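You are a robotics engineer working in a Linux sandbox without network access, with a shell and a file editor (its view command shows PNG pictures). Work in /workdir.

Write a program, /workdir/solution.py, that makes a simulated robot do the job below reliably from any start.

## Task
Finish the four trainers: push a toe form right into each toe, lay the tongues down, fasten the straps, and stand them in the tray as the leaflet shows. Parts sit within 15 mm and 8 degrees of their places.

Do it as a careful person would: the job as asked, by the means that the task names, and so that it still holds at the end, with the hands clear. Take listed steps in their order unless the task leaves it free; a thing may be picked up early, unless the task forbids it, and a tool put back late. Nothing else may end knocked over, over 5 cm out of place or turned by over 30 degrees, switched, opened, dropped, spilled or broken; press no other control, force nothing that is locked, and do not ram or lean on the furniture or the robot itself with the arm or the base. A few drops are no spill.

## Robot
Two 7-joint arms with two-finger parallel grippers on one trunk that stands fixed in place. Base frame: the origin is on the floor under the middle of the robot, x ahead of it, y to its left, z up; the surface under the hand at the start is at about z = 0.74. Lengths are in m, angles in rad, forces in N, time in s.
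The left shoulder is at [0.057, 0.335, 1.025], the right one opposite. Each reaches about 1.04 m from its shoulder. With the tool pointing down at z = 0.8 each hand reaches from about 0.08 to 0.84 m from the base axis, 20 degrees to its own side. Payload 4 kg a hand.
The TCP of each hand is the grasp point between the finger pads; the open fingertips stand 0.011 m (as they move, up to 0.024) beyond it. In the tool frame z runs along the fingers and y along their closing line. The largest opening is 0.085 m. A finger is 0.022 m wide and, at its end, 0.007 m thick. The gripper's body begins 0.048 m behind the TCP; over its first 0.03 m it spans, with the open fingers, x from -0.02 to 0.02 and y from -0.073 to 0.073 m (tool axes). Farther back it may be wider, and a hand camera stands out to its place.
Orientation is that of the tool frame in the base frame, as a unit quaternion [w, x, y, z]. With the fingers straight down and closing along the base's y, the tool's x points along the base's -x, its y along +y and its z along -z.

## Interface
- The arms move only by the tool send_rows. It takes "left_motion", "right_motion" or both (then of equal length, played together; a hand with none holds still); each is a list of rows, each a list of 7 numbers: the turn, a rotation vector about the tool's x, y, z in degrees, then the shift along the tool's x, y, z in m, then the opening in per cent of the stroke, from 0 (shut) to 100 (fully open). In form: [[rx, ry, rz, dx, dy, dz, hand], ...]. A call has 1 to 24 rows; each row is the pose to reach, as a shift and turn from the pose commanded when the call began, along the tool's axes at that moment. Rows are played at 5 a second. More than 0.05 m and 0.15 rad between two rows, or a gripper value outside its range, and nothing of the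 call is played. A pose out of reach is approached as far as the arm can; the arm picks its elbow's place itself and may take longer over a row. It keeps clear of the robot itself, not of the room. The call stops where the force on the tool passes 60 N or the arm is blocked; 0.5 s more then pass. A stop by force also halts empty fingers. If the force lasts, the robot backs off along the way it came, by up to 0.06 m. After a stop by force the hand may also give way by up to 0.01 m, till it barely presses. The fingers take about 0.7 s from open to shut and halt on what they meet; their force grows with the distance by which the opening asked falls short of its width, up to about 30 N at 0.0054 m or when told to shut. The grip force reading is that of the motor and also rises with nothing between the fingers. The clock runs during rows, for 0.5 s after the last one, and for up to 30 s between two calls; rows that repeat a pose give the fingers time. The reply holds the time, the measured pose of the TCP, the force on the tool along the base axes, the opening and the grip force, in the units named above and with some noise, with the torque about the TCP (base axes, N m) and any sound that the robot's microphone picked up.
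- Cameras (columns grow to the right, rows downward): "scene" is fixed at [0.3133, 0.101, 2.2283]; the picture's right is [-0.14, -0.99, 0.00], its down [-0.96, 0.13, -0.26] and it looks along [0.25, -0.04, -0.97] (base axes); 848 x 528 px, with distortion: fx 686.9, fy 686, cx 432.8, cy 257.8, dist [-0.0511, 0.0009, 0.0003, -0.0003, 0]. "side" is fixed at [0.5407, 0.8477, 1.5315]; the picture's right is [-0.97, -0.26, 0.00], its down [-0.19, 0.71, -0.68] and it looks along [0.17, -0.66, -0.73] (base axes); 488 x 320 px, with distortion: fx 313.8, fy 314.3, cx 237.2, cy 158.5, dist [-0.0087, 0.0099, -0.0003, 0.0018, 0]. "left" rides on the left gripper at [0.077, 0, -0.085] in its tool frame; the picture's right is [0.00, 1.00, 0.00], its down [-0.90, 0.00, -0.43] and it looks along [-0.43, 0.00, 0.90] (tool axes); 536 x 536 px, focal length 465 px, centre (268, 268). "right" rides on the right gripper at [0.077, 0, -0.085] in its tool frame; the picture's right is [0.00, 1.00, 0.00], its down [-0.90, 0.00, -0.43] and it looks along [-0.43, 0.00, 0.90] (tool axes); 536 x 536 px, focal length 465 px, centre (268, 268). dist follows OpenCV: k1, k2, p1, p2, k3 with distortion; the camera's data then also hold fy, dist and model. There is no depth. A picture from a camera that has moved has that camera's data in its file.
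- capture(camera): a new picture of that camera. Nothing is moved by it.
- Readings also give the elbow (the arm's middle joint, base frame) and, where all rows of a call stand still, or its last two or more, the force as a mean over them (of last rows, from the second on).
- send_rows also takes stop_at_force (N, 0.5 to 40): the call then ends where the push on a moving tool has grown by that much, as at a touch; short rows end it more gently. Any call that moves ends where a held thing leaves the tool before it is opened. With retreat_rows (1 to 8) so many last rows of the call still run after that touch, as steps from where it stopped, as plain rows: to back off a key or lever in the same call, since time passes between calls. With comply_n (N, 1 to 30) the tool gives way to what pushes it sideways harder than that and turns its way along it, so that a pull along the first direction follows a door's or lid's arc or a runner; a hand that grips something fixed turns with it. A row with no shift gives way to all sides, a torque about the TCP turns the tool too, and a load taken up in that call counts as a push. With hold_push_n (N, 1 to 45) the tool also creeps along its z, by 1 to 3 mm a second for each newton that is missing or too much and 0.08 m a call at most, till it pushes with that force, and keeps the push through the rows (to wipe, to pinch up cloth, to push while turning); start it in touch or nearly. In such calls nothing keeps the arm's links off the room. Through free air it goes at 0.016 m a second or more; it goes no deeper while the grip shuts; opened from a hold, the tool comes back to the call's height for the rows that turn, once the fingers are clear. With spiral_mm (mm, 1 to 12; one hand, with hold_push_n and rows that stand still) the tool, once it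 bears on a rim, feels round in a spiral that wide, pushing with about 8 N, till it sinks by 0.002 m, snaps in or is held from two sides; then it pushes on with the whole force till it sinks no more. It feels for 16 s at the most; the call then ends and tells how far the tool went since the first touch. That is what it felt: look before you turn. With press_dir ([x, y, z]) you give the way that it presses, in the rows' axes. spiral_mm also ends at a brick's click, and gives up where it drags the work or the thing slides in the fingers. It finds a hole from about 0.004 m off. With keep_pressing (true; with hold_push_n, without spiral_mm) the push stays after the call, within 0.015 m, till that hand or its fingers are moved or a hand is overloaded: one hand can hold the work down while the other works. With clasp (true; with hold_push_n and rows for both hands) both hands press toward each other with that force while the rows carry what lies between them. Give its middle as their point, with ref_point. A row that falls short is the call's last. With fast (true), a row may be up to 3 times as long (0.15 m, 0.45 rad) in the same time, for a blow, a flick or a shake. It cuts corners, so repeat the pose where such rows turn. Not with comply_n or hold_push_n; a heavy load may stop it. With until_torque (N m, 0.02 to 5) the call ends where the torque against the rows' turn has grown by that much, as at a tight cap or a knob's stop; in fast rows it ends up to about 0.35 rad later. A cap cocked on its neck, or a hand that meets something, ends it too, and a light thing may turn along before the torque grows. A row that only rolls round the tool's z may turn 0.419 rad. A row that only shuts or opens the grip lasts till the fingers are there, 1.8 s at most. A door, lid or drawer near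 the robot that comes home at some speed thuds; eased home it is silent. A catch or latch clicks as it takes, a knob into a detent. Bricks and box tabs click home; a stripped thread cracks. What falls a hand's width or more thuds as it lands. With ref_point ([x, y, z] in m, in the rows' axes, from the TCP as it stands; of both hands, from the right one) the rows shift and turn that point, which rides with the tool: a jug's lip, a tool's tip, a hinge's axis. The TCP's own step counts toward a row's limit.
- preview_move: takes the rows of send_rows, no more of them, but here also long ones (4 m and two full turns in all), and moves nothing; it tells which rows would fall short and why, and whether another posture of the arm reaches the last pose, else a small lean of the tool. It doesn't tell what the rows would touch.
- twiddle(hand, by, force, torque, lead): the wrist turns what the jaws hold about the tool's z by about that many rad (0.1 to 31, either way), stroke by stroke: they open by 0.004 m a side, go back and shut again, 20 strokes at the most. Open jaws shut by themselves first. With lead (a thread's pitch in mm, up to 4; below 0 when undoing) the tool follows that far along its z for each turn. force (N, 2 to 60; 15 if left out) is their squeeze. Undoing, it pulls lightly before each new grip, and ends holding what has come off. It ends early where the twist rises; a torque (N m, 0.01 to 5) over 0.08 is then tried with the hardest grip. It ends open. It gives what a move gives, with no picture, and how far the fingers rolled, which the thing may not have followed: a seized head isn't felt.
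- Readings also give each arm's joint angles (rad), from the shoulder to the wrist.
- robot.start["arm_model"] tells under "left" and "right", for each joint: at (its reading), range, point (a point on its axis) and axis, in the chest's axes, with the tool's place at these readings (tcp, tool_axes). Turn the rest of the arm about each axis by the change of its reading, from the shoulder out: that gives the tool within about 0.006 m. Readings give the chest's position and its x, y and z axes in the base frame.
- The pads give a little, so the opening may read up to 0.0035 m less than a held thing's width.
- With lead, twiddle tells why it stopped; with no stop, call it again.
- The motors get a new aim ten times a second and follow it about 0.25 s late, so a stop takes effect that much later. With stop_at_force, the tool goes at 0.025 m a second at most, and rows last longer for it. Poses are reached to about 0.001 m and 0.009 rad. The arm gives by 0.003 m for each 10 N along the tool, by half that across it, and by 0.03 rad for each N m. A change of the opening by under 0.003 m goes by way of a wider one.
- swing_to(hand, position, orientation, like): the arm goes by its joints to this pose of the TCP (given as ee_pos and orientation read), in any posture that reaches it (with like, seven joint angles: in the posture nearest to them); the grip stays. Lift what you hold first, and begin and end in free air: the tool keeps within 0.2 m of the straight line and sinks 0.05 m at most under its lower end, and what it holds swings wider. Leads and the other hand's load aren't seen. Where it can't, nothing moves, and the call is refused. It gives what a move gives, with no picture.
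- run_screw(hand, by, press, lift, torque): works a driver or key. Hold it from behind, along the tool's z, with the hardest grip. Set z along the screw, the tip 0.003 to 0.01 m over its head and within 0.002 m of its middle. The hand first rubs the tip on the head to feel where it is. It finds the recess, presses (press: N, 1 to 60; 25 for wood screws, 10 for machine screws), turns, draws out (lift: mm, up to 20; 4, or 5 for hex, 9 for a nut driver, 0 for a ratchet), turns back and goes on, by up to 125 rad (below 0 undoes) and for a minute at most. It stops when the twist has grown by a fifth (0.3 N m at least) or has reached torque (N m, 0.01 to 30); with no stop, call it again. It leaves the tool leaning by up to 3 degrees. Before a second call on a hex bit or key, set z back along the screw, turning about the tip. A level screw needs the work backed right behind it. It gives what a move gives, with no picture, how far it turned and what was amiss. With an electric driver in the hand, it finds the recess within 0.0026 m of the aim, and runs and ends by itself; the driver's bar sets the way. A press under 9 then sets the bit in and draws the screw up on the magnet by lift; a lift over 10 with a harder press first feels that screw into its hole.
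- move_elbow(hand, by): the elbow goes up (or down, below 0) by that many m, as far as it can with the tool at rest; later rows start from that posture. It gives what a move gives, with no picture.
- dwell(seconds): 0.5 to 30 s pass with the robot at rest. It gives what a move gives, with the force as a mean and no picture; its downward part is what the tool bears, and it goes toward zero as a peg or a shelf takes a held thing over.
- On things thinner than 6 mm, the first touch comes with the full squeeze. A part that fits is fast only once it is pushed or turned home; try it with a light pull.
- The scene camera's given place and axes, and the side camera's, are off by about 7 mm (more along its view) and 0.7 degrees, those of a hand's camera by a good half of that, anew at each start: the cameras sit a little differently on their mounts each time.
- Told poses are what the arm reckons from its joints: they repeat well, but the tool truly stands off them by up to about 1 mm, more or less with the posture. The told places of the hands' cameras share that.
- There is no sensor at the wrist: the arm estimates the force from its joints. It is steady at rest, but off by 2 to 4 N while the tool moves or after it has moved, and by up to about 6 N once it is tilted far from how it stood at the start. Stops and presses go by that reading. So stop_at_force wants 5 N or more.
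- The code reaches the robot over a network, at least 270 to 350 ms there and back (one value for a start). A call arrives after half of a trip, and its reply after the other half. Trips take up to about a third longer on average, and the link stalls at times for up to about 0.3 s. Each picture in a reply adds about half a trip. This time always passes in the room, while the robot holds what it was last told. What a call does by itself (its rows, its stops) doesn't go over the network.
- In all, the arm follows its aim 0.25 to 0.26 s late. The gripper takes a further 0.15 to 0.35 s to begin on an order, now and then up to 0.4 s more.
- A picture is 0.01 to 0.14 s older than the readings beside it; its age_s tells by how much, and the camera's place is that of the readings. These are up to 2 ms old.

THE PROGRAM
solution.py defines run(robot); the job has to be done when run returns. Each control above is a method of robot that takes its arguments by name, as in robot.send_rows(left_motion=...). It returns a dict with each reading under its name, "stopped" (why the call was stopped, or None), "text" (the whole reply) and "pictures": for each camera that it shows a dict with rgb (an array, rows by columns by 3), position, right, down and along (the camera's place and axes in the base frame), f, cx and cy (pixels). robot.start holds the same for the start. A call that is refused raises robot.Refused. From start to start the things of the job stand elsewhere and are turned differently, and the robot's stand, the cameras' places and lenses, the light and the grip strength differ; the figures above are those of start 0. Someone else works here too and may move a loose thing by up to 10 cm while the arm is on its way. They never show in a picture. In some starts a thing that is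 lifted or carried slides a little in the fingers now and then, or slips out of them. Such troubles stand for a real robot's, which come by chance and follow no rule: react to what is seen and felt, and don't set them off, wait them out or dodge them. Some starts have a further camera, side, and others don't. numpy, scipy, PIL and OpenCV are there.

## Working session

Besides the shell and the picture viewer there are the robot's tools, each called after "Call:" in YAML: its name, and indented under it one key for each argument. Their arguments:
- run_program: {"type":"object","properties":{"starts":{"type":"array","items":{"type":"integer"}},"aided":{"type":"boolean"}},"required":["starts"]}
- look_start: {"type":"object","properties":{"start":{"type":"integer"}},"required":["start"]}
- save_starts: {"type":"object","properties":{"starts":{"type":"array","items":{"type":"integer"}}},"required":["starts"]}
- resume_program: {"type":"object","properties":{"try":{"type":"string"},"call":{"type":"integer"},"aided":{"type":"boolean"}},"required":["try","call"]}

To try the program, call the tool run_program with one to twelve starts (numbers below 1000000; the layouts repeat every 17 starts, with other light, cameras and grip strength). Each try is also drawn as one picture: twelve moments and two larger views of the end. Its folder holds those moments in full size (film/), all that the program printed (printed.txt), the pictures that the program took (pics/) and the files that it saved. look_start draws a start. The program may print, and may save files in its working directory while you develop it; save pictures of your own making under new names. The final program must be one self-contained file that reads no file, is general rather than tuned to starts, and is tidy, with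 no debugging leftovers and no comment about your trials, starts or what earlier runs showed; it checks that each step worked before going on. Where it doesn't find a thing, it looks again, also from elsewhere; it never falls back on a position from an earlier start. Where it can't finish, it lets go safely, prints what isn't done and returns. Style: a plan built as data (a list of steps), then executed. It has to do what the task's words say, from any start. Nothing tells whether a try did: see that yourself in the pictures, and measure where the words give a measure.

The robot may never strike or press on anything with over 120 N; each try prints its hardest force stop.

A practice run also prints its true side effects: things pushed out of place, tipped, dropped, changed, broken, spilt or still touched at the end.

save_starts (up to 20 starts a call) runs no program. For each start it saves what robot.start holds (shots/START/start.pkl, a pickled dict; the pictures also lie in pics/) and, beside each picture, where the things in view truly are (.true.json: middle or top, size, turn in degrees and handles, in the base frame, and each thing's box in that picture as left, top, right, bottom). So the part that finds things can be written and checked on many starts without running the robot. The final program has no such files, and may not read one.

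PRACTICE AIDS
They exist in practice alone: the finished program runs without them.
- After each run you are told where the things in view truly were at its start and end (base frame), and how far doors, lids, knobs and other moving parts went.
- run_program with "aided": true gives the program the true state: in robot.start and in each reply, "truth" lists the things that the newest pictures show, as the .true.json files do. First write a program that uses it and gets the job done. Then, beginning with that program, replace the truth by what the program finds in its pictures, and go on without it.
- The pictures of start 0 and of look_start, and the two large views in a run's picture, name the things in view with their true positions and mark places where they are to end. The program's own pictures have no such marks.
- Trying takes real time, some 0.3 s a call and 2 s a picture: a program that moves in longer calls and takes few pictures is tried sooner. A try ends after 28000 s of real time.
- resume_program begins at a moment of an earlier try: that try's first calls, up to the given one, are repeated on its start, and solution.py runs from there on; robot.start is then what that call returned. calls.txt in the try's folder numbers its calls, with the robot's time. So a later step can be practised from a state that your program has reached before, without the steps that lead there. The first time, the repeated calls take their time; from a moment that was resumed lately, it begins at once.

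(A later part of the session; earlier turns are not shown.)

```bash
cd /workdir && python3 dev/s.py 049 2>&1 | cut -c1-220 | head -120
```

```text
== 136 
  #27 I:br D ~ 
     INJ751,169 ?f 
  #46 I:br D ~ 
     INJ764,158,756,47,751,169 ?f 
  #93 I:br ?f Mbr [form unseen] 
  #112 I:br D t [fingers came down on something] 
  #124 I:br D t [fingers came down on something] 
  #136 I:br D t [fingers came down on something] 
  #148 I:br D t [fingers came down on something] 
  #160 I:br D ~ ?f D ~ t ?f D [form moved] 
  #217 I:br ?f [form unseen] 
  #225 I:br D LEFT#234 ~ 
     INJ756,169,747,107,802,90 ?f 
  #243 I:br ?f [form unseen] 
  #249 I:br D ~ D ~ ?f [form unseen] 
  #293 I:br ?f [form unseen] 
  #301 I:br N N D ~ 
     INJ751,169 ?f 
  #354 I:br D ~ t ?f [form unseen] 
  #383 I:br D ~ t D ~ ?f ?f [lost sight of form] ?f 
  #483 I:br ?f ?f [form unseen] 
  #549 I:br ?f ?f [form unseen] 
  #613 I:br ?f...x3 [form unseen] 
  #691 I:br ?f [no toe form is left on table] ND 
  #738 I:gl ?f ?f [form unseen] 
  #794 I:gl ?f ?f [form unseen] 
  #850 I:gl ?f [no toe form is left on table] ND 
  #897 I:bl ?f [no toe form is left on table] ND 
  #944 I:gr ?f...x3 [lost sight of form] [lost sight of form] [During handling of above exception, another exce] [too many setbacks] 
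  END 987 calls 2270.2 s; cpu 286
== 137 Mbr t 
  #41 I:br P ~ 
     INJ751,169 ?f 
  #61 I:br N D ~ 
     INJ751,169 ?f 
  #94 I:br D ~ D ~ P ~ 
     INJ776,17 ?f 
  #154 I:br D [form moved] 
  #164 I:br D ~ ~ 
     INJ751,169 ?f 
  #183 I:br D ~ D ~ P ~ (-10,-1,57 t19 y0)s51/-5.2 U (28,-2,42 t1 y-1)s22/-0.5 U (51,2,43 t1 y-1)s1/2 
  #271 I:gr [noway reach into green right] 
  #273 I:gr [noway reach into green right] 
  #275 I:gr [noway reach into green right] 
  #277 I:gr [noway reach into green right] 
  #279 I:gr [noway reach into green right] 
  #281 I:gr [noway reach into green right] 
  #283 I:gr [noway reach into green right] 
  #285 I:gr [noway reach into green right] 
  #287 I:gr [noway reach into green right] 
  #289 I:gr [noway reach into green right] 
  #291 I:gr [noway reach into green right] 
  #293 I:gr [noway reach into green right] 
  #295 I:gr [noway reach into green right] 
  #297 I:gr [noway reach into green right] 
  #299 I:gr [noway reach into green right] 
  #301 I:gr [noway reach into green right] 
  #303 I:gr [noway reach into green right] 
  #305 I:gr [noway reach into green right] 
  #307 I:gr [noway reach into green right] 
  #309 I:gr [noway reach into green right] [noway reach into green right] [During handling of above exception, another exce] [too many setbacks] 
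  END 309 calls 919.9 s; cpu 260
== 138 
  #29 I:gl P ~ 
     INJ756,146 ?f 
  #48 I:gl Mgl t Mgl t D ~ ~ t Mgl D ~ P ~ 
     INJ791,38 ?f 
  #165 I:gl N N D ~ 
     INJ751,169 ?f 
  #214 I:gl ?f [form unseen] 
  #250 I:gl N ?f Mgl [form unseen] 
  #288 I:gl D ~...x3 
     INJ76,0,746,315,765,137 ?f 
  #352 I:gl N Mgr Mgr ?f D ~ t D ~ P LEFT#474 (-3,6,49 t15 y1)s53/13 H (25,3,42 t1 y6)s25/-3.118500624961701 U (53,-3,43 t1 y-1)s1/-09261308573497486 
  #503 I:br D P ~ (-17,-4,58 t20 y-4)s59/-6.5 H t (-20,-8,51 t19 y-2)s69/-14.299999999999999 H (16,-2,42 t2 y-10)s34/6.514852619340188 U (51,4,43 t1 y-6)s1/10.118500624961701 U (50,1,43 t1 y-1)s2/1.9073869142650253 Mgr 
  #600 I:gr D P ~ (-20,-7,51 t19 y-4)s70/-14.299999999999999 H (19,-4,42 t2 y-9)s31/4.21774004495899 U (50,2,43 t1 y-4)s3/6.813668317347258 U (50,3,43 t1 y-3)s2/6.21774004495899 
  #682 I:bl N ?f Mbl ?f Mbl t D ~ Mbl D ~ ~ P ~ LEFT#816 (-12,2,58 t19 y0)s52/1.3 U (28,3,42 t1 y0)s22/3 U (51,-1,43 t1 y1)s1/-2.9073869142650253 
  END 843 calls 2046.7 s; cpu 211
== 139 
  #27 I:br D ~ 
     INJ79,35 ?f 
  #74 I:br N P ~ 
     INJ792,39 ?f 
  #108 I:br D ~ t D ~ P ~ 
     INJ77,5 ?f 
  #168 I:br D ~ ~ 
     INJ751,169,763,371,79,36 ?f 
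  #187 I:br D ~ D ~ ~ P (-11,-2,58 t19 y0)s52/-3.9 U (28,-1,42 t1 y1)s23/-1.5 U (51,1,43 t1 y-2)s2/2.5 
  #272 I:gl D P LEFT#312 (-7,1,56 t18 y-1)s48/1.3 U (25,2,42 t2 y1)s26/2 U (51,-1,43 t1 y3)s1/-3.9073869142650253 
  #342 I:bl Mbl D ~ t D ~ ~ P (-14,1,58 t20 y1)s55/1.3 U (29,2,42 t1 y1)s22/1926130857349747 U (51,-1,43 t1 y2)s1/-3.3136683173472576 
  #450 I:gr N P ~ (-18,-7,51 t18 y-3)s68/-14.299999999999999 H (17,-4,42 t2 y-9)s34/5.118500624961701 U (51,2,43 t1 y-7)s2/8.618500624961701 U (50,2,43 t1 y-4)s3/5.813668317347258 
  END 521 calls 1282.0 s; cpu 110
Traceback (most recent call last):
  File "/workdir/dev/s.py", line 42, in <module>
    if l.startswith('INJECTED'): o.append('\n     INJ'+re.sub(r'[\[\]() ]|0\.','',l.split(' ',3)[3])); continue
                                                                                  ~~~~~~~~~~~~~~^^^
IndexError: list index out of range
```

```bash
cd /workdir && wc -l src/*.py && cat dev/p.sh dev/d.sh dev/build.sh && cat src/9_plan.py
```

```text
   147 src/1_geometry.py
   180 src/2_shapes.py
   500 src/3_vision.py
   208 src/4_arms.py
   235 src/5_planner.py
   334 src/6_motions.py
   126 src/7_bench.py
   649 src/8_worker.py
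    63 src/9_plan.py
  2442 total
#!/bin/bash
# p.sh run from to : printed lines between two call numbers
awk -v a=${2:-0} -v b=${3:-99999} '{ if (match($0,/#[0-9]+/)) n=substr($0,RSTART+1,RLENGTH-1)+0; if (n>=a&&n<=b&&NF) print }' /workdir/runs/$1/printed.txt | grep -v "^       state" | sed -E 's/ trainer//g; s/np.float64//g; s/ +/ /g; s/the force on the tool changed by as much as was asked.*got/TOUCH/; s/ z0.740 tilt0//' | cut -c1-${W:-170}
#!/bin/bash
# d.sh run from to : detail lines
awk -v a=$2 -v b=$3 '{n=substr($1,2)+0; if(n>=a&&n<=b) print}' /workdir/runs/$1/detail.txt | sed -E 's/ trainer \([^)]*\)//; s/ z0.740 tilt0//; s/ +/ /g; s/\. / /g; s/\.\]/]/g'
#!/bin/bash
# build.sh [log] : concatenates src/ into solution.py, with the development logging if asked
cd /workdir; cat src/*.py > solution.py; for x in "$@"; do cat dev/$x.py >> solution.py; done; python3 -c "import ast;ast.parse(open('solution.py').read())" && wc -l solution.py
# ---------------------------------------------------------------------------------- the plan

@dataclass
class Step:
    words: str
    shoe: Shoe
    act: object
    is_done: object


def make_plan(worker):
    """The task's steps in its order, each for all the shoes; then all again, shoe by shoe."""
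    bench = worker.bench
    shoes = sorted(bench.shoes, key=lambda shoe: -apart(shoe.pose, bench.tray.pose)[0])

    def stretch(shoe):
        hand = min(worker.hands, key=lambda hand: math.dist(hand.arm.shoulder, shoe.pose[:3, 3]))
        return math.dist(hand.arm.shoulder, worker.bay_of(shoe)[:3, 3])

    stages = [("toe form in the {}", shoes, worker.fill,
               lambda shoe: shoe.nearly_filled if shoe.tongue_down else shoe.filled),
              ("tongue of the {} down", shoes, worker.lay_tongue, lambda shoe: shoe.tongue_down),
              ("strap of the {} fastened", shoes, worker.fasten_strap, lambda shoe: shoe.strapped),
              ("{} in its bay", sorted(shoes, key=stretch, reverse=True), worker.put_in_tray,
               worker.stands_in_bay)]
    work = [Step(words.format(shoe), shoe, act, is_done)
            for words, order, act, is_done in stages for shoe in order]
    return work + [step for shoe in shoes for step in work if step.shoe is shoe]


def carry_out(worker, step, rounds=20):
    """Look, act and look again till the step is seen to be done."""
    worker.bench.fruitless.clear()
    for left in range(rounds, -1, -1):
        try:
            worker.inspect(step.shoe)
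            if step.is_done(step.shoe):
                return True
            if left:
                step.act(step.shoe)
        except Setback as setback:
            print(f"{step.words}: {setback}")
            worker.recover()
            if isinstance(setback, DeadEnd):
                break
    return False


def run(robot):
    worker = Worker(robot)
    try:
        worker.survey()
        stuck_at = {}
        for step in make_plan(worker):
            if stuck_at.setdefault(step.shoe, step) is step and carry_out(worker, step):
                del stuck_at[step.shoe]
        for step in stuck_at.values():
            print(f"not done: {step.words}, and what comes after it for that trainer")
    except Setback as setback:
        print(f"not done: the whole job, since {setback}")
    for hand in worker.hands:
        with suppress(Setback):
            worker.retire(hand)
```

```bash
cd /workdir && cat src/8_worker.py
```

```text
# ---------------------------------------------------------------------------------- the work

# The spot on each kind of thing that a camera is aimed at, and from what height over the table.
CLOSE_LOOKS = {Form: (mm(0, 0, 20), 0.34), Shoe: (mm(-30, 0, 55), 0.39), Tray: (mm(0, 0, 15), 0.55)}


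def require(chosen, what):
    if not chosen:
        raise Setback(f"found no way to {what}")
    return chosen


class Worker:
    def __init__(self, robot):
        self.hands = [Hand(robot, side) for side in HANDS]
        self.stalls = Counter()  # tries in a row that did not bring the form on in each shoe
        self.seats = {}  # how the form sat in each shoe before the last try at it
        self.tray_shift = 0.0  # how far pushed forms have shoved the tray
        self.doubts = []  # poses that a glance rejected; a thing found there again lies askew
        self.bench = Bench()
        self.bench.table = Table(0.0, *(hand.arm.shoulder[1] * 1.4 for hand in self.hands[::-1]))

    # Getting about

    def rise(self, hand):
        goal = self.bench.planner().raised(hand, hand.asked_pose, Leg([], hand.gap))
        _, aside, rise = (goal - hand.pose)[:3, 3]
        if max(rise, abs(aside)) > 0.01:
            hand.must_move([over(hand, hand.asked_pose, rise), goal], 0.02)

    def travel(self, hand, goal, posture):
        planner = self.bench.planner()
        self.rise(hand)
        if planner.swing_is_clear(hand, posture) and hand.swing(goal, posture):
            return
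        self.rise(hand)
        resting = planner.posture_for(hand, hand.rest, [])[1]
        if not (planner.swing_is_clear(hand, resting) and hand.swing(hand.rest, resting)):
            hand.must_move([pose(hand.rest[:3, 3], aim(heading(hand.asked_pose)))])
            hand.swing(hand.rest, resting)
        if not (planner.swing_is_clear(hand, posture) and hand.swing(goal, posture)):
            hand.must_move([goal])

    def retire(self, hand):
        if math.dist(hand.pose[:3, 3], hand.rest[:3, 3]) > 0.02:
            self.travel(hand, hand.rest, self.bench.planner().posture_for(hand, hand.rest, [])[1])

    def begin(self, chosen, what):
        """Take the hand to the start of a motion, with the other hand out of its way."""
        hand = require(chosen, what).hand
        for other in self.hands:
            if other is not hand:
                self.retire(other)
        self.rise(hand)
        hand.set_gap(chosen.legs[0].gap)
        self.travel(hand, chosen.entry, chosen.posture)
        return hand, [leg.goals for leg in chosen.legs]

    def best(self, family, thing, *details, hands=None):
        return self.bench.planner(thing).best(
            option for hand in hands or self.hands for option in family(hand, thing, *details))

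    # Looking

    def face(self, spot, height, hands=None, yaws=None):
        options = [replace(option, cost=option.cost + 2 * abs(spot[1] - hand.pose[1, 3]))
                   for hand in hands or self.hands
                   for option in looks(hand, np.asarray(spot), height, self.bench.table, yaws)]
        return self.begin(self.bench.planner().best(options), "look there")[0]

    def survey_views(self, thorough):
        """(hand, spot, yaws); views turned against each other tie down a camera's mount."""
        for hand in self.hands:
            y = hand.arm.shoulder[1]
            views = [(0.76, 0.1, None), (0.78, y + 0.1, None), (0.72, y, None),
                     (0.70, 1.3 * y + 0.06, [math.copysign(60, y)]),
                     (0.72, 0.5 * y + 0.04, [math.copysign(30, -y)])]
            if thorough:
                views = [(0.95, y - 0.1, None), (0.95, y + 0.25, None), (0.65, y + 0.3, None),
                         (0.62, y - 0.1, None)]
            yield from ((hand, (*spot, TABLE_Z), yaws) for *spot, yaws in views)

    def survey(self):
        """Calibrate the hand cameras and find the table and everything on it."""
        shots = []
        for thorough in (False, True):
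            for hand, spot, yaws in self.survey_views(thorough):
                with suppress(Setback):
                    shots.append((hand, self.face(spot, 0.55, [hand], yaws).capture()))
            for hand in self.hands:
                hand.mount = calibrate_mount([shot for by, shot in shots if by is hand])
            if self.bench.discover([Picture(shot, by.mount, FULL_GAP) for by, shot in shots]):
                break
        if not self.bench.tray:
            raise Setback("the tray was not found")
        self.read_label()

    def read_label(self):
        """Turn the tray's frame round if the wall that faces the robot bears no label."""
        tray = self.bench.tray
        for distance in (0.30, 0.25, 0.35):
            hand = self.begin(self.bench.planner().best(
                option for hand in self.hands for option in label_looks(hand, tray, distance)),
                "read the tray's label")[0]
            contrast = label_contrast(hand.picture(), tray)
            if contrast and not 1.12 < contrast < 1.35:
                break
        if not contrast:
            raise Setback("the tray's wall could not be seen")
        if contrast < 1.22:
            tray.pose = tray.pose @ level(0, 0, 180)

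    def show(self, thing, spot, height):
        """A picture of a spot, with the poses brought up to date; None if it lacks the thing."""
        picture = self.face(spot, height).picture()
        return picture if thing in self.bench.track(picture, thing) else None

    def search(self, thing):
        """Look for a thing round where it was, then over the whole table."""
        spots = {spot for thorough in (False, True)
                 for _, spot, yaws in self.survey_views(thorough) if not yaws}
        for spot in [thing.pose[:3, 3], *sorted(spots, key=partial(math.dist, thing.pose[:3, 3]))]:
            with suppress(Setback):
                if self.show(thing, spot, 0.55):
                    return True
            if isinstance(thing, Form) and not self.bench.lacks_forms():
                break
        self.bench.write_off(thing)
        return False

    def look_at(self, thing):
        """A picture from right over a thing, with all poses brought up to date."""
        spot, height = CLOSE_LOOKS[type(thing)]
        for _ in range(3):
            for lost in list(self.bench.missing):
                if lost in self.bench.missing and not self.search(lost) and lost is thing:
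                    raise Setback(f"the {thing} is nowhere to be seen")
            before = thing.pose
            picture = self.show(thing, carry(before, spot), height)
            if not picture:
                self.bench.missing.add(thing)
            elif apart(before, thing.pose)[0] < 0.03:
                return picture
        raise Setback(f"lost sight of the {thing}")

    def inspect(self, shoe):
        """See how far the work on a shoe has come; a laid tongue hides the form."""
        picture = self.look_at(shoe)
        shoe.tongue_down, shoe.strapped = closures(picture, shoe)
        if shoe.seat and not shoe.tongue_down:
            shoe.seat = form_seat(picture, shoe)

    def glance(self, hand, thing):
        """Make sure from close by that a thing is still where the hand is heading for it."""
        if any(np.less(apart(doubted, thing.pose), (0.008, 10)).all() for doubted in self.doubts):
            return
        picture = hand.picture()
        mask = self.bench.mask(picture, thing, hand.held())
        if picture.in_view(thing, mask) > 0.15:
            best = fit(thing, [(picture, mask)], 0.004, 0.001)[0]
            if picture.score(thing, mask) < 0.72 * max(best, 0) - 1500:
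                self.doubts = [*self.doubts[-1:], thing.pose]
                raise Setback(f"the {thing} is not where it was")

    # Holding things

    def let_go(self, hand):
        """Open the fingers; returns the thing, now believed to stand right below."""
        (thing,), hand.load = hand.held(), None
        hand.set_gap(max(hand.gap + 0.01, hand.grip.opening))
        floor = TRAY_FLOOR if self.bench.tray.holds(thing.pose[:3, 3]) else 0
        resting = level(*thing.pose[:2, 3], heading(thing.pose), TABLE_Z + floor)
        if isinstance(thing, Form):
            self.bench.forms.append(thing)
        else:
            thing = next(shoe for shoe in self.bench.shoes if str(shoe) == str(thing))
        thing.pose = resting
        return thing

    def put_back(self, hand):
        """Take the held thing back the way it came and stand it where it was."""
        start, *way = hand.trail
        back = [tool for tool in way[::-1] if math.dist(tool[:3, 3], start[:3, 3]) > 0.02]
        if hand.move(back, 0.005, touch=14):
            hand.move([start], 0.005, touch=6)

    def recover(self):
        """After a setback: put down gently what the hands still hold and bring them up."""
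        for hand in self.hands:
            if hand.load:
                hand.move([hand.asked_pose] * 3)
                if hand.feels_something():
                    self.put_back(hand)
                self.bench.missing.add(self.let_go(hand))
            with suppress(Setback):
                self.rise(hand)

    # Toe forms

    def carry_form(self, form, chosen, out_of=None):
        """Pick a form up and take it to where it is wanted; returns the legs that are left."""
        hand, (hover, down, lift, way, arrive, *_) = self.begin(chosen, "pick up a toe form")
        hand.must_move(hover)
        self.glance(hand, out_of or form)
        deeper = shifted(down[-1], z=-0.002 * min(len(self.bench.fruitless), 3))
        self.bench.fruitless.append(chosen)
        if not hand.move([deeper], 0.005, touch=8) and hand.pose[2, 3] > down[-1][2, 3] + 0.004:
            raise Setback("the fingers came down on something")
        hand.take(form, chosen.purpose[0])
        if not out_of:
            self.bench.forms.remove(form)
        hand.feel_hold()
        hand.must_move(subdivided(hand.asked_pose, lift, 0.013) + way + arrive, 0.041)
        hand.feel_hold()
        self.bench.fruitless.clear()
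        return chosen.legs[5:]

    def move_form(self, form, chosen, out_of=None):
        hand, (lower, away, leave) = chosen.hand, self.carry_form(form, chosen, out_of)
        hand.must_move(lower.goals[:1])
        hand.move(lower.goals[1:], 0.005, touch=6)
        self.let_go(hand).tries = 0
        hand.must_move(away.goals[1:], 0.012)
        hand.must_move(leave.goals)

    def insert_form(self, form, shoe, chosen):
        hand, shoe.seat = chosen.hand, Seat()
        near, lodge, *fork = self.carry_form(form, chosen)
        self.glance(hand, shoe)
        hand.must_move(near.goals, 0.015)
        arrived = hand.move(lodge.goals, 0.005, touch=8)
        if not arrived and hand.pose[2, 3] > lodge.goals[0][2, 3] + 0.008:
            raise Setback(f"the form did not go into the {shoe}")
        hand.load = None
        self.work_fork(hand, fork)

    def plan_delivery(self, planner, form, ways_in):
        """The motion that takes a form from where it lies to one of the ways into a shoe."""
        return cheapest(planner.linked(pick, way_in) for way_in in ways_in
                        if (pick := planner.best(picks(way_in.hand, form, [way_in.purpose]))))

    def tray_spots(self, planner, form, way_in):
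        """(rough cost, whether it can go on from there, form at a free place in the tray)."""
        def stretch(thing):
            return max(math.dist(way_in.hand.arm.shoulder, thing.pose[:3, 3]), 0.68)

        spots = []
        for bay, x, yaw in itertools.product(range(4), (-0.055, 0, 0.055), range(0, 360, 15)):
            there = replace(form, pose=self.bench.tray.bay(bay) @ level(x, 0, yaw))
            if planner.room_for(there.cloud()) < 0.006:
                continue
            cost = np.dot(apart(form.pose, there.pose), (8, 0.01)) - 8 * x + 3 * abs(bay - 1.5)
            if pick := planner.best(picks(way_in.hand, there, [way_in.purpose])):
                onward = pick.cost + np.dot(apart(pick.entry, way_in.entry), (8, 0.02))
                spots.append((cost + onward, True, there))
            elif stretch(there) < stretch(form) - 0.02:
                spots.append((cost + 18 * stretch(there), False, there))
        return sorted(spots, key=lambda spot: spot[0])

    def plan_staging(self, planner, form, ways_in):
        """The motion that sets a form down in the tray, turned for a grip from behind."""
        def with_spots(pick):
            for cost, final, there in spots:
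                if down := planner.best(set_downs(pick.hand, pick.purpose, there)):
                    total = down.cost + pick.purpose.cost + cost
                    yield pick, replace(down, cost=total), final and there

        grips = list(itertools.islice(planner.ranked(
            option for hand in self.hands for option in picks(hand, form, carry_grips(form))), 12))
        spots = self.tray_spots(planner, form, ways_in[0]) if grips else []
        pairs = sorted((pair for pick in grips for pair in itertools.islice(with_spots(pick), 4)),
                       key=lambda pair: pair[0].cost + pair[1].cost)
        moves = (planner.linked(pick, down) for pick, down, there in pairs
                 if not there or self.plan_delivery(planner, there, ways_in[:1]))
        return cheapest(itertools.islice(filter(None, moves), 8))

    def plan_nudge(self, planner, form):
        """The first of the fewest and surest pushes that leave a form where it can be gripped."""
        hand = min(self.hands, key=lambda hand: math.dist(hand.arm.shoulder, form.pose[:3, 3]))
        wrists = np.array([carry(grip.tool, (0, 0, -hand.arm.wrist)) for grip in carry_grips(form)])
        queue, reached, numbers, tray = [], {}, itertools.count(), self.bench.tray
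        spares_tray = self.tray_shift > 0.024 and not tray.holds(form.pose[:3, 3])

        def overstretch(frame):
            stretch = np.linalg.norm(carry(frame, wrists) - hand.arm.shoulder, axis=1).min()
            return max(0, stretch + 0.05 - hand.arm.reach)

        def branch(start, spent, first):
            for spot, trail in slides(start):
                outlook = 3 + 100 * overstretch(trail[-1])
                heapq.heappush(queue, (spent + outlook, next(numbers), first, (spent, spot, trail)))

        def hindrance(trail):
            """Only a short push may brush the form against its neighbours, and seldom the tray."""
            swept = np.vstack([carry(frame, form.surface * 0.9) for frame in trail[1:]])
            if (not self.bench.table.bears(swept) or spares_tray and tray.holds(swept)
                    or any(apart(other.pose, trail[-1])[0] < 0.04
                           for other in self.bench.forms if other is not form)):
                return math.inf
            room = planner.room_for(swept)
            return ramp(room, 0.008, 0.001) if room > 0.001 else 5 if len(trail) <= 4 else math.inf

        branch(form.pose, 0, None)
        while queue and len(reached) < 150:
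< truncated lines 305-337 >
...bench.tray.pose
        if tray.holds(carry(chosen.purpose, form.surface * 1.15)):
            self.look_at(tray)
            self.tray_shift += apart(before, tray.pose)[0]

    def free_spots(self, planner, near):
        """Places in the tray with room for a form to settle, the nearest first."""
        tray = self.bench.tray
        away = 180 * round(heading(tray.pose) / 180)
        spots = [tray.bay(bay) @ level(0, 0, away) @ level(x, 0, yaw) for bay in range(4)
                 for x in (0.04, 0) for yaw in (0, 15, -15, 30, -30)]
        return sorted((spot for spot in spots if planner.room_for(Form(spot).cloud()) > 0.006),
                      key=lambda spot: apart(spot, near)[0] + 2 * apart(spot, tray.pose)[0])

    def plan_flips(self, planner, form):
        """Ways to set an upturned form down on its nose, so that it settles the right way up."""
        stands = [replace(form, pose=spot @ ON_NOSE @ inverse(UPTURN))
                  for spot in self.free_spots(planner, form.pose)]
        flips = planner.ranked(replace(option, cost=option.cost + number / 10)
                               for number, there in enumerate(stands)
                               for hand in self.hands for grip in FLIP_GRIPS
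                               for option in set_downs(hand, grip, there))
        return require(list(itertools.islice(flips, 12)), "turn a toe form over")

    def extract_form(self, shoe, x):
        """Take a form that has rolled over out of a shoe and lay it in the tray."""
        self.bench.fruitless.clear()
        pinch = require(self.best(extractions, shoe, x), f"reach into the {shoe}")
        hand, grip, planner = pinch.hand, pinch.purpose, self.bench.planner()
        lying = pose(mm(0, 0, 36), turn("y", 22)) @ ON_SIDE
        downs = planner.ranked(option for spot in self.free_spots(planner, shoe.pose)[:8]
                               for option in set_downs(hand, grip, Form(spot @ lying)))
        chosen = require(next(filter(None, (planner.linked(pinch, down) for down in downs)), None),
                         f"take a toe form out of the {shoe}")
        self.move_form(Form(None), chosen, shoe)

    def rid_of_form(self, shoe):
        """If a lost form has fallen on this shoe, push it off or draw the shoe from under it."""
        for attempt in range(4):
            form = self.bench.lacks_forms() and self.bench.stray_form(self.look_at(shoe), shoe)
            if not form:
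                return
            x, y = place = carry(inverse(shoe.pose), form.pose[:3, 3])[:2]
            by_strap = shoe.side * y > 0 and abs(x) < 0.07
            if by_strap and not attempt and self.best(strap_sweeps, shoe):
                self.stroke(shoe, strap_sweeps, 7)
            elif not self.clear_space(form) and self.best(form_sweeps, shoe, place):
                self.bench.fruitless.append(self.stroke(shoe, form_sweeps, 7, place))

    def recover_form(self):
        """Look for a lost form on the shoes, then all over the table."""
        for shoe in self.bench.shoes:
            self.rid_of_form(shoe)
        if self.bench.lacks_forms():
            self.bench.forms.append(form := Form(self.bench.tray.pose))
            self.bench.missing.add(form)
            self.search(form)

    def handiest_form(self, ways_in):
        hand = ways_in[0].hand

        def effort(form):
            planner = self.bench.planner(form)
            if self.plan_delivery(planner, form, ways_in):
                return form.tries - 6
            pick = planner.best(picks(hand, form, carry_grips(form)))
            awkwardness = pick.cost / 4 if pick else 2
            if self.bench.tray.holds(form.pose[:3, 3]):
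                return form.tries + awkwardness - 5
            other_side = abs(form.pose[1, 3] - hand.arm.shoulder[1]) > 0.35
            return form.tries / 3 + awkwardness + 5 * other_side

        if self.bench.lacks_forms():
            self.recover_form()
        if not self.bench.forms:
            raise DeadEnd("no toe form is left on the table")
        return min(self.bench.forms, key=effort)

    def put_form_in(self, shoe):
        """Lead a form into the shoe; first push or turn it till it can be gripped from behind."""
        def plan_ways_in():
            return list(filter(None, (self.best(insertions, shoe, grip) for grip in LEAD_GRIPS)))

        first_ways = require(plan_ways_in(), f"reach into the {shoe}")
        for _ in range(10):
            form = self.handiest_form(first_ways)
            form.tries += 1
            try:
                self.look_at(form)
            except Setback:
                self.clear_space(form)
                raise
            planner = self.bench.planner(form)
            ways = self.plan_flips(planner, form) if form.upturned else plan_ways_in()
            move = None
            if form.tries < 6 or form.tries % 3:  # else it resists the grips and gets a push
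                lies_free = planner.room_for(form.cloud()) > 0.001
                move = lies_free and self.plan_delivery(planner, form, ways)
                if move and not form.upturned:
                    self.insert_form(form, shoe, move)
                    return
                move = move or self.plan_staging(planner, form, ways or first_ways)
            if move:
                self.move_form(form, move)
            elif not self.clear_space(form):
                self.free_form(planner, form)
            self.look_at(shoe)
            if move:
                self.make_room(shoe)
        raise Setback("got no toe form into the hand")

    def work_fork(self, hand, legs):
        for leg in legs:
            hand.set_gap(leg.gap)
            hand.move(leg.goals, *((0.008, None) if leg in legs[-2:] else (0.005, 12)))
        self.rise(hand)

    def ease_form(self, shoe, family):
        chosen = self.best(family, shoe)
        hand = self.begin(chosen, f"reach into the {shoe}")[0]
        self.glance(hand, shoe)
        self.work_fork(hand, chosen.legs)

    # Work on a shoe

    def stroke(self, shoe, family, force, *details):
        chosen = self.best(family, shoe, *details)
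        hand, (lead, stroke, away, _) = self.begin(chosen, f"work on the {shoe}")
        hand.must_move(lead)
        self.glance(hand, shoe)
        hand.move(stroke, 0.005, touch=force)
        if math.dist(hand.pose[:3, 3], stroke[-1][:3, 3]) < 0.015:
            hand.set_gap(chosen.legs[2].gap)
            hand.set_gap(chosen.legs[1].gap)
            hand.must_move(away, 0.02)
        self.rise(hand)
        return chosen

    def fill(self, shoe):
        """Bring the form one stage on, by another means if the last one gained nothing."""
        self.make_room(shoe)
        seat, before = shoe.seat, self.seats.get(shoe)
        stalled = seat and before and seat.lie == before.lie and (
            seat.shortfall >= before.shortfall - 4)
        self.seats[shoe], self.stalls[shoe] = seat, self.stalls[shoe] + 1 if stalled else 0
        if not seat:
            self.put_form_in(shoe)
            return
        push = partial(self.stroke, shoe, form_pushes, 12, seat)
        press = partial(self.stroke, shoe, form_presses, 9, seat)
        edge = partial(self.stroke, shoe, heel_strokes, 9)
        ease, tip = (partial(self.ease_form, shoe, kind) for kind in (form_easings, form_tippings))
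        extracts = [partial(self.extract_form, shoe, x) for x in (-45, -38, -54, -62)]
        if seat.lie != "flat":
            means = {"perched": [ease, ease, *extracts], "rolled": [*extracts, ease, push],
                     "standing": [tip, ease, tip, push, *extracts]}[seat.lie]
        elif seat.shortfall > 55 or seat.shortfall > 46 and abs(seat.skew) > 6:
            means = [edge, edge, push, edge, ease, extracts[0]]
        elif seat.shortfall > 46:
            means = [push, edge, push, ease]
        elif seat.shortfall >= HOME:
            means = [press, push] if seat.shortfall < 15 else [push, press]
        else:
            means = [push]
            shoe.straightenings += 1
        means[self.stalls[shoe] % len(means)]()

    def lay_tongue(self, shoe):
        """Lay the tongue down, unless the form has come loose from the toe meanwhile."""
        if not shoe.nearly_filled:
            self.fill(shoe)
            return
        self.make_room(shoe)
        self.bench.fruitless.append(self.stroke(shoe, tongue_strokes, 7))
        shoe.tongue_down = True

    def fasten_strap(self, shoe):
        self.make_room(shoe)
        self.bench.fruitless.append(self.stroke(shoe, strap_strokes, 9))
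        shoe.strapped = True

    # Moving shoes

    def move_shoe(self, shoe, chosen):
        hand, (hover, down, lift, way, lower, away, leave) = self.begin(chosen, f"move the {shoe}")
        grip = chosen.purpose[0]
        hand.must_move(hover)
        self.glance(hand, shoe)
        hand.must_move(down, 0.005, touch=12)
        hand.take(shoe, grip)
        for goals, step in ((lift, 0.012), (way + lower[:1], 0.03)):
            hand.feel_hold()
            hand.must_move(goals, step)
        hand.feel_hold()
        hand.move([shifted(lower[-1], z=-0.002)], 0.005, touch=7)
        self.let_go(hand)
        hand.must_move(away[1:], 0.012)
        hand.must_move(leave)

    def work_cost(self, planner, shoe):
        """The cost of the work that is left to do on a shoe where it stands."""
        families = [] if shoe.seat else [insertions]
        if not (shoe.filled or shoe.tongue_down):
            families += [heel_strokes, form_pushes, form_presses]
        families += [] if shoe.tongue_down else [tongue_strokes]
        families += [] if shoe.strapped else [
            lambda hand, at: strap_strokes(hand, replace(at, tongue_down=True))]
        families += [lambda hand, at: shoe_moves(hand, replace(at, tongue_down=True, strapped=True),
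                                                 at.pose, SHOE_GRIPS, [0.04])]
        worst = 0
        for family in families:
            chosen = planner.best(option for hand in self.hands for option in family(hand, shoe))
            if not chosen:
                return math.inf
            worst = max(worst, chosen.cost)
        return worst

    def shift_shoe(self, planner, shoe, cost_at, farthest=60):
        """Slide a shoe to the least costly place nearby. False if there is none."""
        def best_move(there, grips, heights):
            return planner.best(option for hand in self.hands
                                for option in shoe_moves(hand, shoe, there.pose, grips, heights))

        yaw = heading(shoe.pose)
        changes = sorted((math.hypot(x, y, straighten * yaw) / 40, x, y, straighten)
                         for x in range(-200, farthest + 1, 20) for y in range(-90, 91, 15)
                         for straighten in (0, 0.5, 1))
        moves = []
        for cost, x, y, straighten in changes:
            there = replace(shoe, pose=level(*(shoe.pose[:2, 3] + mm(x, y)), yaw * (1 - straighten),
                                             TABLE_Z))
            if not self.bench.table.bears(there.cloud()) or planner.room_for(there.cloud()) < 0.006:
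                continue
            cost += cost_at(there)
            if math.isfinite(cost):
                move = (best_move(there, SHOE_GRIPS, (0.008, 0.04))
                        or best_move(there, COLLAR_GRIPS, (0,)))
                moves += [replace(move, cost=cost + move.cost)] if move else []
            if len(moves) == 15:
                break
        if moves:
            self.move_shoe(shoe, cheapest(moves))
            self.look_at(shoe)
        return bool(moves)

    def make_room(self, shoe):
        """Shift a shoe if the work cannot be done where it stands."""
        planner = self.bench.planner(shoe)
        if math.isinf(self.work_cost(planner, shoe)):
            self.shift_shoe(planner, shoe, partial(self.work_cost, planner))

    def clear_space(self, form):
        """Shift a shoe that a form has fallen close beside. False if there is none to shift."""
        def hindrance(shoe):
            return math.inf if form.crowds(shoe.pose) else 0

        for shoe in sorted(self.bench.shoes, key=lambda shoe: apart(shoe.pose, form.pose)[0]):
            if hindrance(shoe):
                self.look_at(shoe)
                if self.shift_shoe(self.bench.planner(shoe, form), shoe, hindrance, 200):
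                    return True
        return False

    def free_form(self, planner, form):
        """Push a form to where it can be gripped, or shift a shoe that bars the way to it."""
        def hindrance(shoe):
            return 0 if Planner(self.bench.table, [shoe], []).best([barred]) else math.inf

        if push := self.plan_nudge(planner, form):
            self.nudge_form(form, push)
            return
        for shoe in heapq.nsmallest(2, self.bench.shoes, lambda shoe: apart(shoe.pose, form.pose)):
            planner = self.bench.planner(shoe, form)
            grips = (pick for hand in self.hands for pick in picks(hand, form, carry_grips(form)))
            barred = planner.best(grips) or self.plan_nudge(planner, form)
            if barred and self.look_at(shoe) and self.shift_shoe(planner, shoe, hindrance, 200):
                return
        form.tries += 30
        raise (Setback if self.bench.forms[1:] else DeadEnd)("found no way to get at a toe form")

    def bay_of(self, shoe):
        return self.bench.tray.bay(BAY_ORDER.index((shoe.colour, shoe.side)))

    def stands_in_bay(self, shoe):
        distance, angle = apart(shoe.pose, self.bay_of(shoe))
        return distance < 0.008 and angle < 4

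    def plan_carry(self, planner, shoe):
        """The move into the shoe's bay, or into another bay from which that one can be reached."""
        def move(start, end):
            return planner.best(option for hand in self.hands for option in shoe_moves(
                hand, replace(shoe, pose=start), end, SHOE_GRIPS, (0.05, 0.13, 0.19)))

        goal, tray = self.bay_of(shoe), self.bench.tray
        stops = [tray.bay(bay) @ level(0, 0, yaw) for bay in range(4) for yaw in (0, 180)]
        return move(shoe.pose, goal) or cheapest(
            replace(first, cost=first.cost + second.cost) for stop in stops
            if planner.room_for(replace(shoe, pose=shifted(stop, z=0.03)).cloud()) > 0
            and (first := move(shoe.pose, stop)) and (second := move(stop, goal)))

    def put_in_tray(self, shoe):
        def onward_cost(there):
            return getattr(self.plan_carry(planner, there), "cost", math.inf)

        self.look_at(self.bench.tray)
        if any(form.crowds(self.bay_of(shoe)) for form in self.bench.forms):
            raise DeadEnd("a toe form lies in the way")
        planner = self.bench.planner(shoe)
        if chosen := self.plan_carry(planner, shoe):
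            self.move_shoe(shoe, chosen)
        elif not self.shift_shoe(planner, shoe, onward_cost):
            raise DeadEnd("found no way to the bay")
```

```bash
cd /workdir && cat dev/x9.py; ls runs/049_start136 runs/049_start136/film | head -40; W=200 dev/p.sh 049_start136 25 100
```

```text
# ================= experiment: forms let fall on the toes and sides of shoes, and on the tray's rim =================
import random as _rd
def _run(spy):
    W = Worker(spy); B = W.bench; W.survey(); rng = _rd.Random(int(1e6 * B.tray.pose[0, 3])); budget = [4]
    must = Hand.must_move
    def must_move(hand, goals, step=0.03, touch=None):
        if step == 0.041 and isinstance(hand.load, Form) and budget[0] and not hand.load.upturned and hand.grip.width != 0.03:
            F = hand.asked_pose @ hand.load.pose
            shoe = min(B.shoes, key=lambda f: apart(f.pose, F)[0] + abs(f.pose[1, 3] - hand.arm.shoulder[1]))
            if budget[0] == 2: spot = carry(B.tray.pose, (0.131 * (1 if abs(heading(B.tray.pose)) < 90 else -1), 0, 0)) + (rng.uniform(-0.03, 0.03), math.copysign(0.1, hand.arm.shoulder[1]), 0); h = 0.06
            else: spot = carry(shoe.pose, mm(rng.uniform(92, 112), rng.choice((1, -1)) * rng.uniform(5, 55), 0)); h = 0.16
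            to = spot - F[:3, 3]; up = over(hand, hand.asked_pose, 0.19); there = hand.arm.drawn_in(shifted(up, *to[:2]))
            if B.planner().room([up, there], Leg([], hand.gap)) > 0.002:
                must(hand, goals[:2] + [up, there], 0.02); hand.move([shifted(there, z=h - 0.19 - 0.06 * (h > 0.1))], 0.005, touch=5); budget[0] -= 1
                hand.read(spy.send_rows(**{hand.side + '_motion': [[0] * 6 + [80]] * 6})); hand.asked_pose = hand.pose; hand.asked_gap = 0.07
                print('INJECTED', [(t['centre'], t['tilt']) for t in spy.truth if t['name'] == 'toe form' and math.dist(t['centre'][:2], hand.pose[:2, 3]) < 0.12])
                raise Setback('released on purpose')
        return must(hand, goals, step, touch)
    Hand.must_move = must_move
    clear = W.clear_space; swept = [0]
    def clear_space(form):
        if 'rid_of_form' in [f.name for f in _tb.extract_stack()]:
            swept[0] += 1
            if swept[0] % 3: return False
        else: swept[0] = 0
        return clear(form)
    W.clear_space = clear_space
    for n, step in enumerate(make_plan(W)[:4]):
        if not carry_out(W, step): print('not done', step.words)
runs/049_start136:
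calls.txt
cap_003.pkl
cap_005.pkl
cap_007.pkl
cap_009.pkl
cap_011.pkl
cap_014.pkl
cap_016.pkl
cap_018.pkl
cap_020.pkl
cap_022.pkl
cap_024.pkl
cap_027.pkl
cap_029.pkl
cap_033.pkl
cap_044.pkl
cap_046.pkl
cap_048.pkl
cap_052.pkl
cap_063.pkl
cap_065.pkl
cap_067.pkl
cap_069.pkl
cap_071.pkl
cap_073.pkl
cap_075.pkl
cap_077.pkl
cap_079.pkl
cap_082.pkl
cap_084.pkl
cap_086.pkl
cap_088.pkl
cap_090.pkl
cap_093.pkl
cap_095.pkl
cap_097.pkl
cap_100.pkl
cap_110.pkl
cap_112.pkl
 #27 saw blue right (0.676,0.538,-4) err(1.8,-0.8,-0.7) T/S [60.0, 86.0]
#27 t95 put_form_in blue right
 #29 saw form (0.879,0.346,161) err(-0.5,-0.8,-0.5)
#29 t100 move_form form [left cost 13.6 at [0.878 0.346 0.83 ] yaw -19 tilt 20 roll -0]
 INHAND #38 t131 carry_form:1943 l [0.708 0.437 0.879] g67.9 F[1.0, -0.4, 0.7] inhand [ -31. -43. -109.] dtilt 169 dyaw -145
INJECTED [([0.752, 0.468, 0.751], 169)]
toe form in the blue right: released on purpose
#38 t131 recover
#41 t137 search form
 #46 saw blue right (0.676,0.539,-4) err(1.9,-0.3,-0.7) T/S [60.0, 86.0]
#46 t145 put_form_in blue right
 #48 saw form (0.885,0.481,-22) err(-0.9,-1.0,-0.3)
#48 t149 move_form form [left cost 10.1 at [0.888 0.48 0.83 ] yaw -22 tilt 30 roll 0]
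 INHAND #57 t180 carry_form:1943 l [0.715 0.426 0.878] g68.4 F[-1.2, -1.4, 1.0] inhand [ 2. 41. -94.] dtilt 158 dyaw -145
INJECTED [([0.729, 0.464, 0.764], 158), ([0.756, 0.47, 0.751], 169)]
toe form in the blue right: released on purpose
#57 t180 recover
#60 t185 search form
 #93 saw blue right (0.676,0.539,-3) err(1.9,-0.3,-0.4) T/S [60.0, 86.0]
#93 t249 put_form_in blue right
#93 t249 search form
 #97 saw blue right (0.676,0.539,-3) err(1.9,-0.5,-0.2) T/S [60.0, 86.0]
#97 t257 move_shoe blue right [left cost 1.2 at [0.643 0.54 0.864] yaw -3 tilt 5 roll 0]
```

```bash
cd /workdir && sed -i "s/if l.startswith('INJECTED'): o.append('\\\\n     INJ'+re.sub(r'\[\\\\\[\\\\\]() \]|0\\\\.','',l.split(' ',3)\[3\]))/if l.startswith('INJECTED'): o.append('\\\\n     INJ'+l[9:60])/" dev/s.py; grep -n INJ dev/s.py; W=150 dev/p.sh 049_start136 160 400 | grep -v "recover$" | head -120
```

```text
42:        if l.startswith('INJECTED'): o.append('\n     INJ'+l[9:60]); continue
 #160 saw blue right (0.676,0.585,-2) err(1.6,-0.2,-0.4) T/S [60.0, 86.3]
#160 t423 put_form_in blue right
 #162 saw form (0.744,0.466,11) err(8.8,1.7,177.6) z0.724 tilt159
#162 t427 move_form form [left cost 11.8 at [0.749 0.467 0.825] yaw 11 tilt 0 roll 0]
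 INHAND #169 t450 carry_form:1943 l [0.712 0.124 0.805] g58.3 F[-0.6, -1.3, -1.2] inhand [-8. 1. 9.] dtilt 159 dyaw -180
 #177 saw blue right (0.676,0.585,-2) err(1.6,0.1,-0.2) T/S [60.0, 86.3]
#180 t474 search form
 #184 saw form (0.705,0.120,28) err(3.7,1.0,-179.9) z0.729 tilt159
#184 t482 move_form form [right cost 3.7 at [0.696 0.115 0.834] yaw 28 tilt 60 roll 0]
 INHAND #191 t504 carry_form:1943 r [0.708 0.117 0.831] g58.3 F[-1.8, -5.8, -0.4] inhand [-2. 0. 5.] dtilt -53 dyaw -16
 #194 send_rows stopped in row 3 (right hand): TOUCH [-1.3, -5.2, 2.5]
 #196 TRUE MOVE toe form0 [0.7 0.117 0.796] -> [0.678 0.134 0.765] yaw -105.0 tilt 0
 #200 saw blue right (0.676,0.585,-2) err(1.6,-0.2,-0.4) T/S [60.0, 86.3]
#204 t532 search form
 #209 saw form (0.678,0.133,-16) err(0.1,-1.3,-1.0) z0.745 tilt0
#209 t544 move_form form [left cost 11.3 at [0.669 0.135 0.834] yaw -16 tilt 10 roll 0]
toe form in the blue right: the form is not where it was
 #217 saw blue right (0.676,0.585,-2) err(2.1,0.5,0.0) T/S [60.0, 86.3]
#217 t568 put_form_in blue right
#220 t577 search form
toe form in the blue right: the form is nowhere to be seen
 #225 saw blue right (0.676,0.585,-2) err(1.6,0.1,-0.2) T/S [60.0, 86.3]
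#225 t590 put_form_in blue right
 #227 saw form (0.678,0.133,-16) err(0.1,-1.3,-1.0) z0.745 tilt0
#227 t596 move_form form [left cost 11.9 at [0.669 0.135 0.834] yaw -16 tilt 10 roll 0]
 #234 send_rows heard: thud | stopped in row 15 (left hand): the held thing left the tool; the commanded pose is now the measured one [0.3, -0.8, -0.2
 INHAND #234 t624 carry_form:1943 l [0.673 0.2 0.909] g45.2 F[0.3, -0.8, -0.2] inhand [ -11. 34. -134.] dtilt 169 dyaw 172
INJECTED [([0.681, 0.234, 0.756], 169), ([0.747, 0.107, 0.802], 90)]
toe form in the blue right: released on purpose
#238 t632 search form
 #243 saw blue right (0.675,0.586,-2) err(1.1,0.5,0.0) T/S [60.0, 86.3]
#243 t643 put_form_in blue right
#243 t643 search form
toe form in the blue right: the form is nowhere to be seen
 #249 saw blue right (0.676,0.585,-2) err(1.6,0.1,-0.3) T/S [60.0, 86.3]
#249 t661 put_form_in blue right
 #251 saw form (0.680,0.234,-26) err(-0.6,0.1,178.3) z0.725 tilt169
#251 t667 move_form form [left cost 10.0 at [0.688 0.231 0.831] yaw -26 tilt 10 roll 0]
 INHAND #258 t691 carry_form:1943 l [0.659 0.126 0.805] g58.9 F[-1.5, -0.4, 0.2] inhand [ 1. 1. -8.] dtilt 169 dyaw -179
 #266 saw blue right (0.676,0.585,-2) err(1.6,0.3,-0.2) T/S [60.0, 86.3]
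 #269 saw form (0.654,0.123,31) err(-0.2,0.4,-178.8) z0.725 tilt169
#269 t715 move_form form [right cost 9.4 at [0.649 0.12 0.833] yaw 31 tilt 40 roll 0]
 INHAND #276 t736 carry_form:1943 r [0.702 0.014 0.809] g58.3 F[1.1, -3.6, 0.2] inhand [-1. 1. -9.] dtilt 169 dyaw 180
 #284 saw blue right (0.676,0.584,-2) err(1.5,-0.7,-0.2) T/S [60.0, 86.3]
#288 t760 search form
toe form in the blue right: the form is nowhere to be seen
 #293 saw blue right (0.676,0.585,-2) err(1.6,0.3,-0.2) T/S [60.0, 86.3]
#293 t772 put_form_in blue right
#296 t780 search form
toe form in the blue right: the form is nowhere to be seen
 #301 saw blue right (0.676,0.585,-2) err(1.6,-0.1,-0.4) T/S [60.0, 86.3]
#301 t793 put_form_in blue right
 #304 saw form (0.836,-0.153,87) err(0.7,-0.7,-0.6)
#304 t800 nudge_form form -> (0.819,-0.146,69)[right cost 0.3 at [ 0.869 -0.206 0.82 ] yaw 13 tilt 20 roll 0]
 #311 TRUE MOVE toe form2 [ 0.835 -0.152 0.76 ] -> [ 0.823 -0.147 0.76 ] yaw -19.0 tilt 0
 #316 saw blue right (0.676,0.585,-2) err(1.6,-0.2,-0.2) T/S [60.0, 86.3]
 #320 saw form (0.904,-0.320,93) err(0.4,0.4,-1.0)
#320 t837 nudge_form form -> (0.944,-0.287,147)[right cost 1.0 at [ 0.86 -0.368 0.82 ] yaw 1 tilt 38 roll 0]
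 #327 TRUE MOVE toe form3 [ 0.904 -0.32 0.76 ] -> [ 0.936 -0.287 0.76 ] yaw 57.0 tilt 0
 #332 saw blue right (0.676,0.585,-2) err(1.6,0.1,-0.4) T/S [60.0, 86.3]
 #336 saw form (0.823,-0.146,71) err(-0.2,0.7,0.4)
#336 t875 move_form form [right cost 12.8 at [ 0.824 -0.144 0.83 ] yaw 71 tilt 30 roll 0]
 INHAND #345 t906 carry_form:1943 r [ 0.757 -0.24 0.88 ] g67.9 F[2.3, -3.0, 0.3] inhand [ -38. -79. -109.] dtilt 169 dyaw -176
INJECTED [([0.819, -0.304, 0.751], 169)]
toe form in the blue right: released on purpose
#348 t912 search form
 #354 saw blue right (0.676,0.585,-2) err(1.6,-0.2,-0.3) T/S [60.0, 86.3]
#354 t926 put_form_in blue right
 #357 saw form (0.936,-0.287,147) err(0.4,-0.3,0.0)
#357 t934 move_form form [right cost 21.2 at [ 0.929 -0.282 0.829] yaw -33 tilt 40 roll -0]
 #364 TRUE MOVE toe form0 [0.707 0.018 0.757] -> [0.714 0.007 0.759] yaw 125.0 tilt 163
 #364 TRUE MOVE toe form1 [0.762 0.04 0.77 ] -> [0.763 0.046 0.771] yaw -14.0 tilt 108
 INHAND #364 t956 carry_form:1943 r [0.7 0.024 0.816] g49.6 F[0.0, -4.8, 7.6] inhand [ 1. -1. 4.] dtilt 13 dyaw -0
 #366 send_rows stopped in row 3 (right hand): TOUCH [-4.4, -4.5, 4.5]
 #367 TRUE MOVE toe form3 [0.707 0.024 0.797] -> [0.702 0.038 0.789] yaw 53.0 tilt 20
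 #372 saw blue right (0.676,0.585,-2) err(2.1,0.1,-0.2) T/S [60.0, 86.3]
#378 t985 search form
toe form in the blue right: the form is nowhere to be seen
 #383 saw blue right (0.676,0.585,-2) err(1.6,0.1,-0.2) T/S [60.0, 86.3]
#383 t998 put_form_in blue right
 #386 saw form (0.821,-0.304,74) err(1.7,0.2,179.4) z0.720 tilt169
#386 t1006 move_form form [right cost 14.2 at [ 0.786 -0.314 0.83 ] yaw 82 tilt 15 roll 0]
 #394 TRUE MOVE toe form0 [0.714 0.006 0.759] -> [0.653 0.042 0.76 ] yaw 120.0 tilt 151
 #394 TRUE MOVE toe form1 [0.763 0.046 0.771] -> [0.742 0.112 0.76 ] yaw -5.0 tilt 175
 #394 TRUE MOVE toe form3 [0.702 0.038 0.789] -> [0.627 0.142 0.756] yaw -85.0 tilt 169
 INHAND #394 t1033 carry_form:1943 r [0.68 0.029 0.811] g2.9 F[0.8, -3.3, 0.7] inhand [ -2. 2. -15.] dtilt 163 dyaw 175
 #396 send_rows stopped in row 3 (right hand): TOUCH [0.1, -5.2, 1.0]
```

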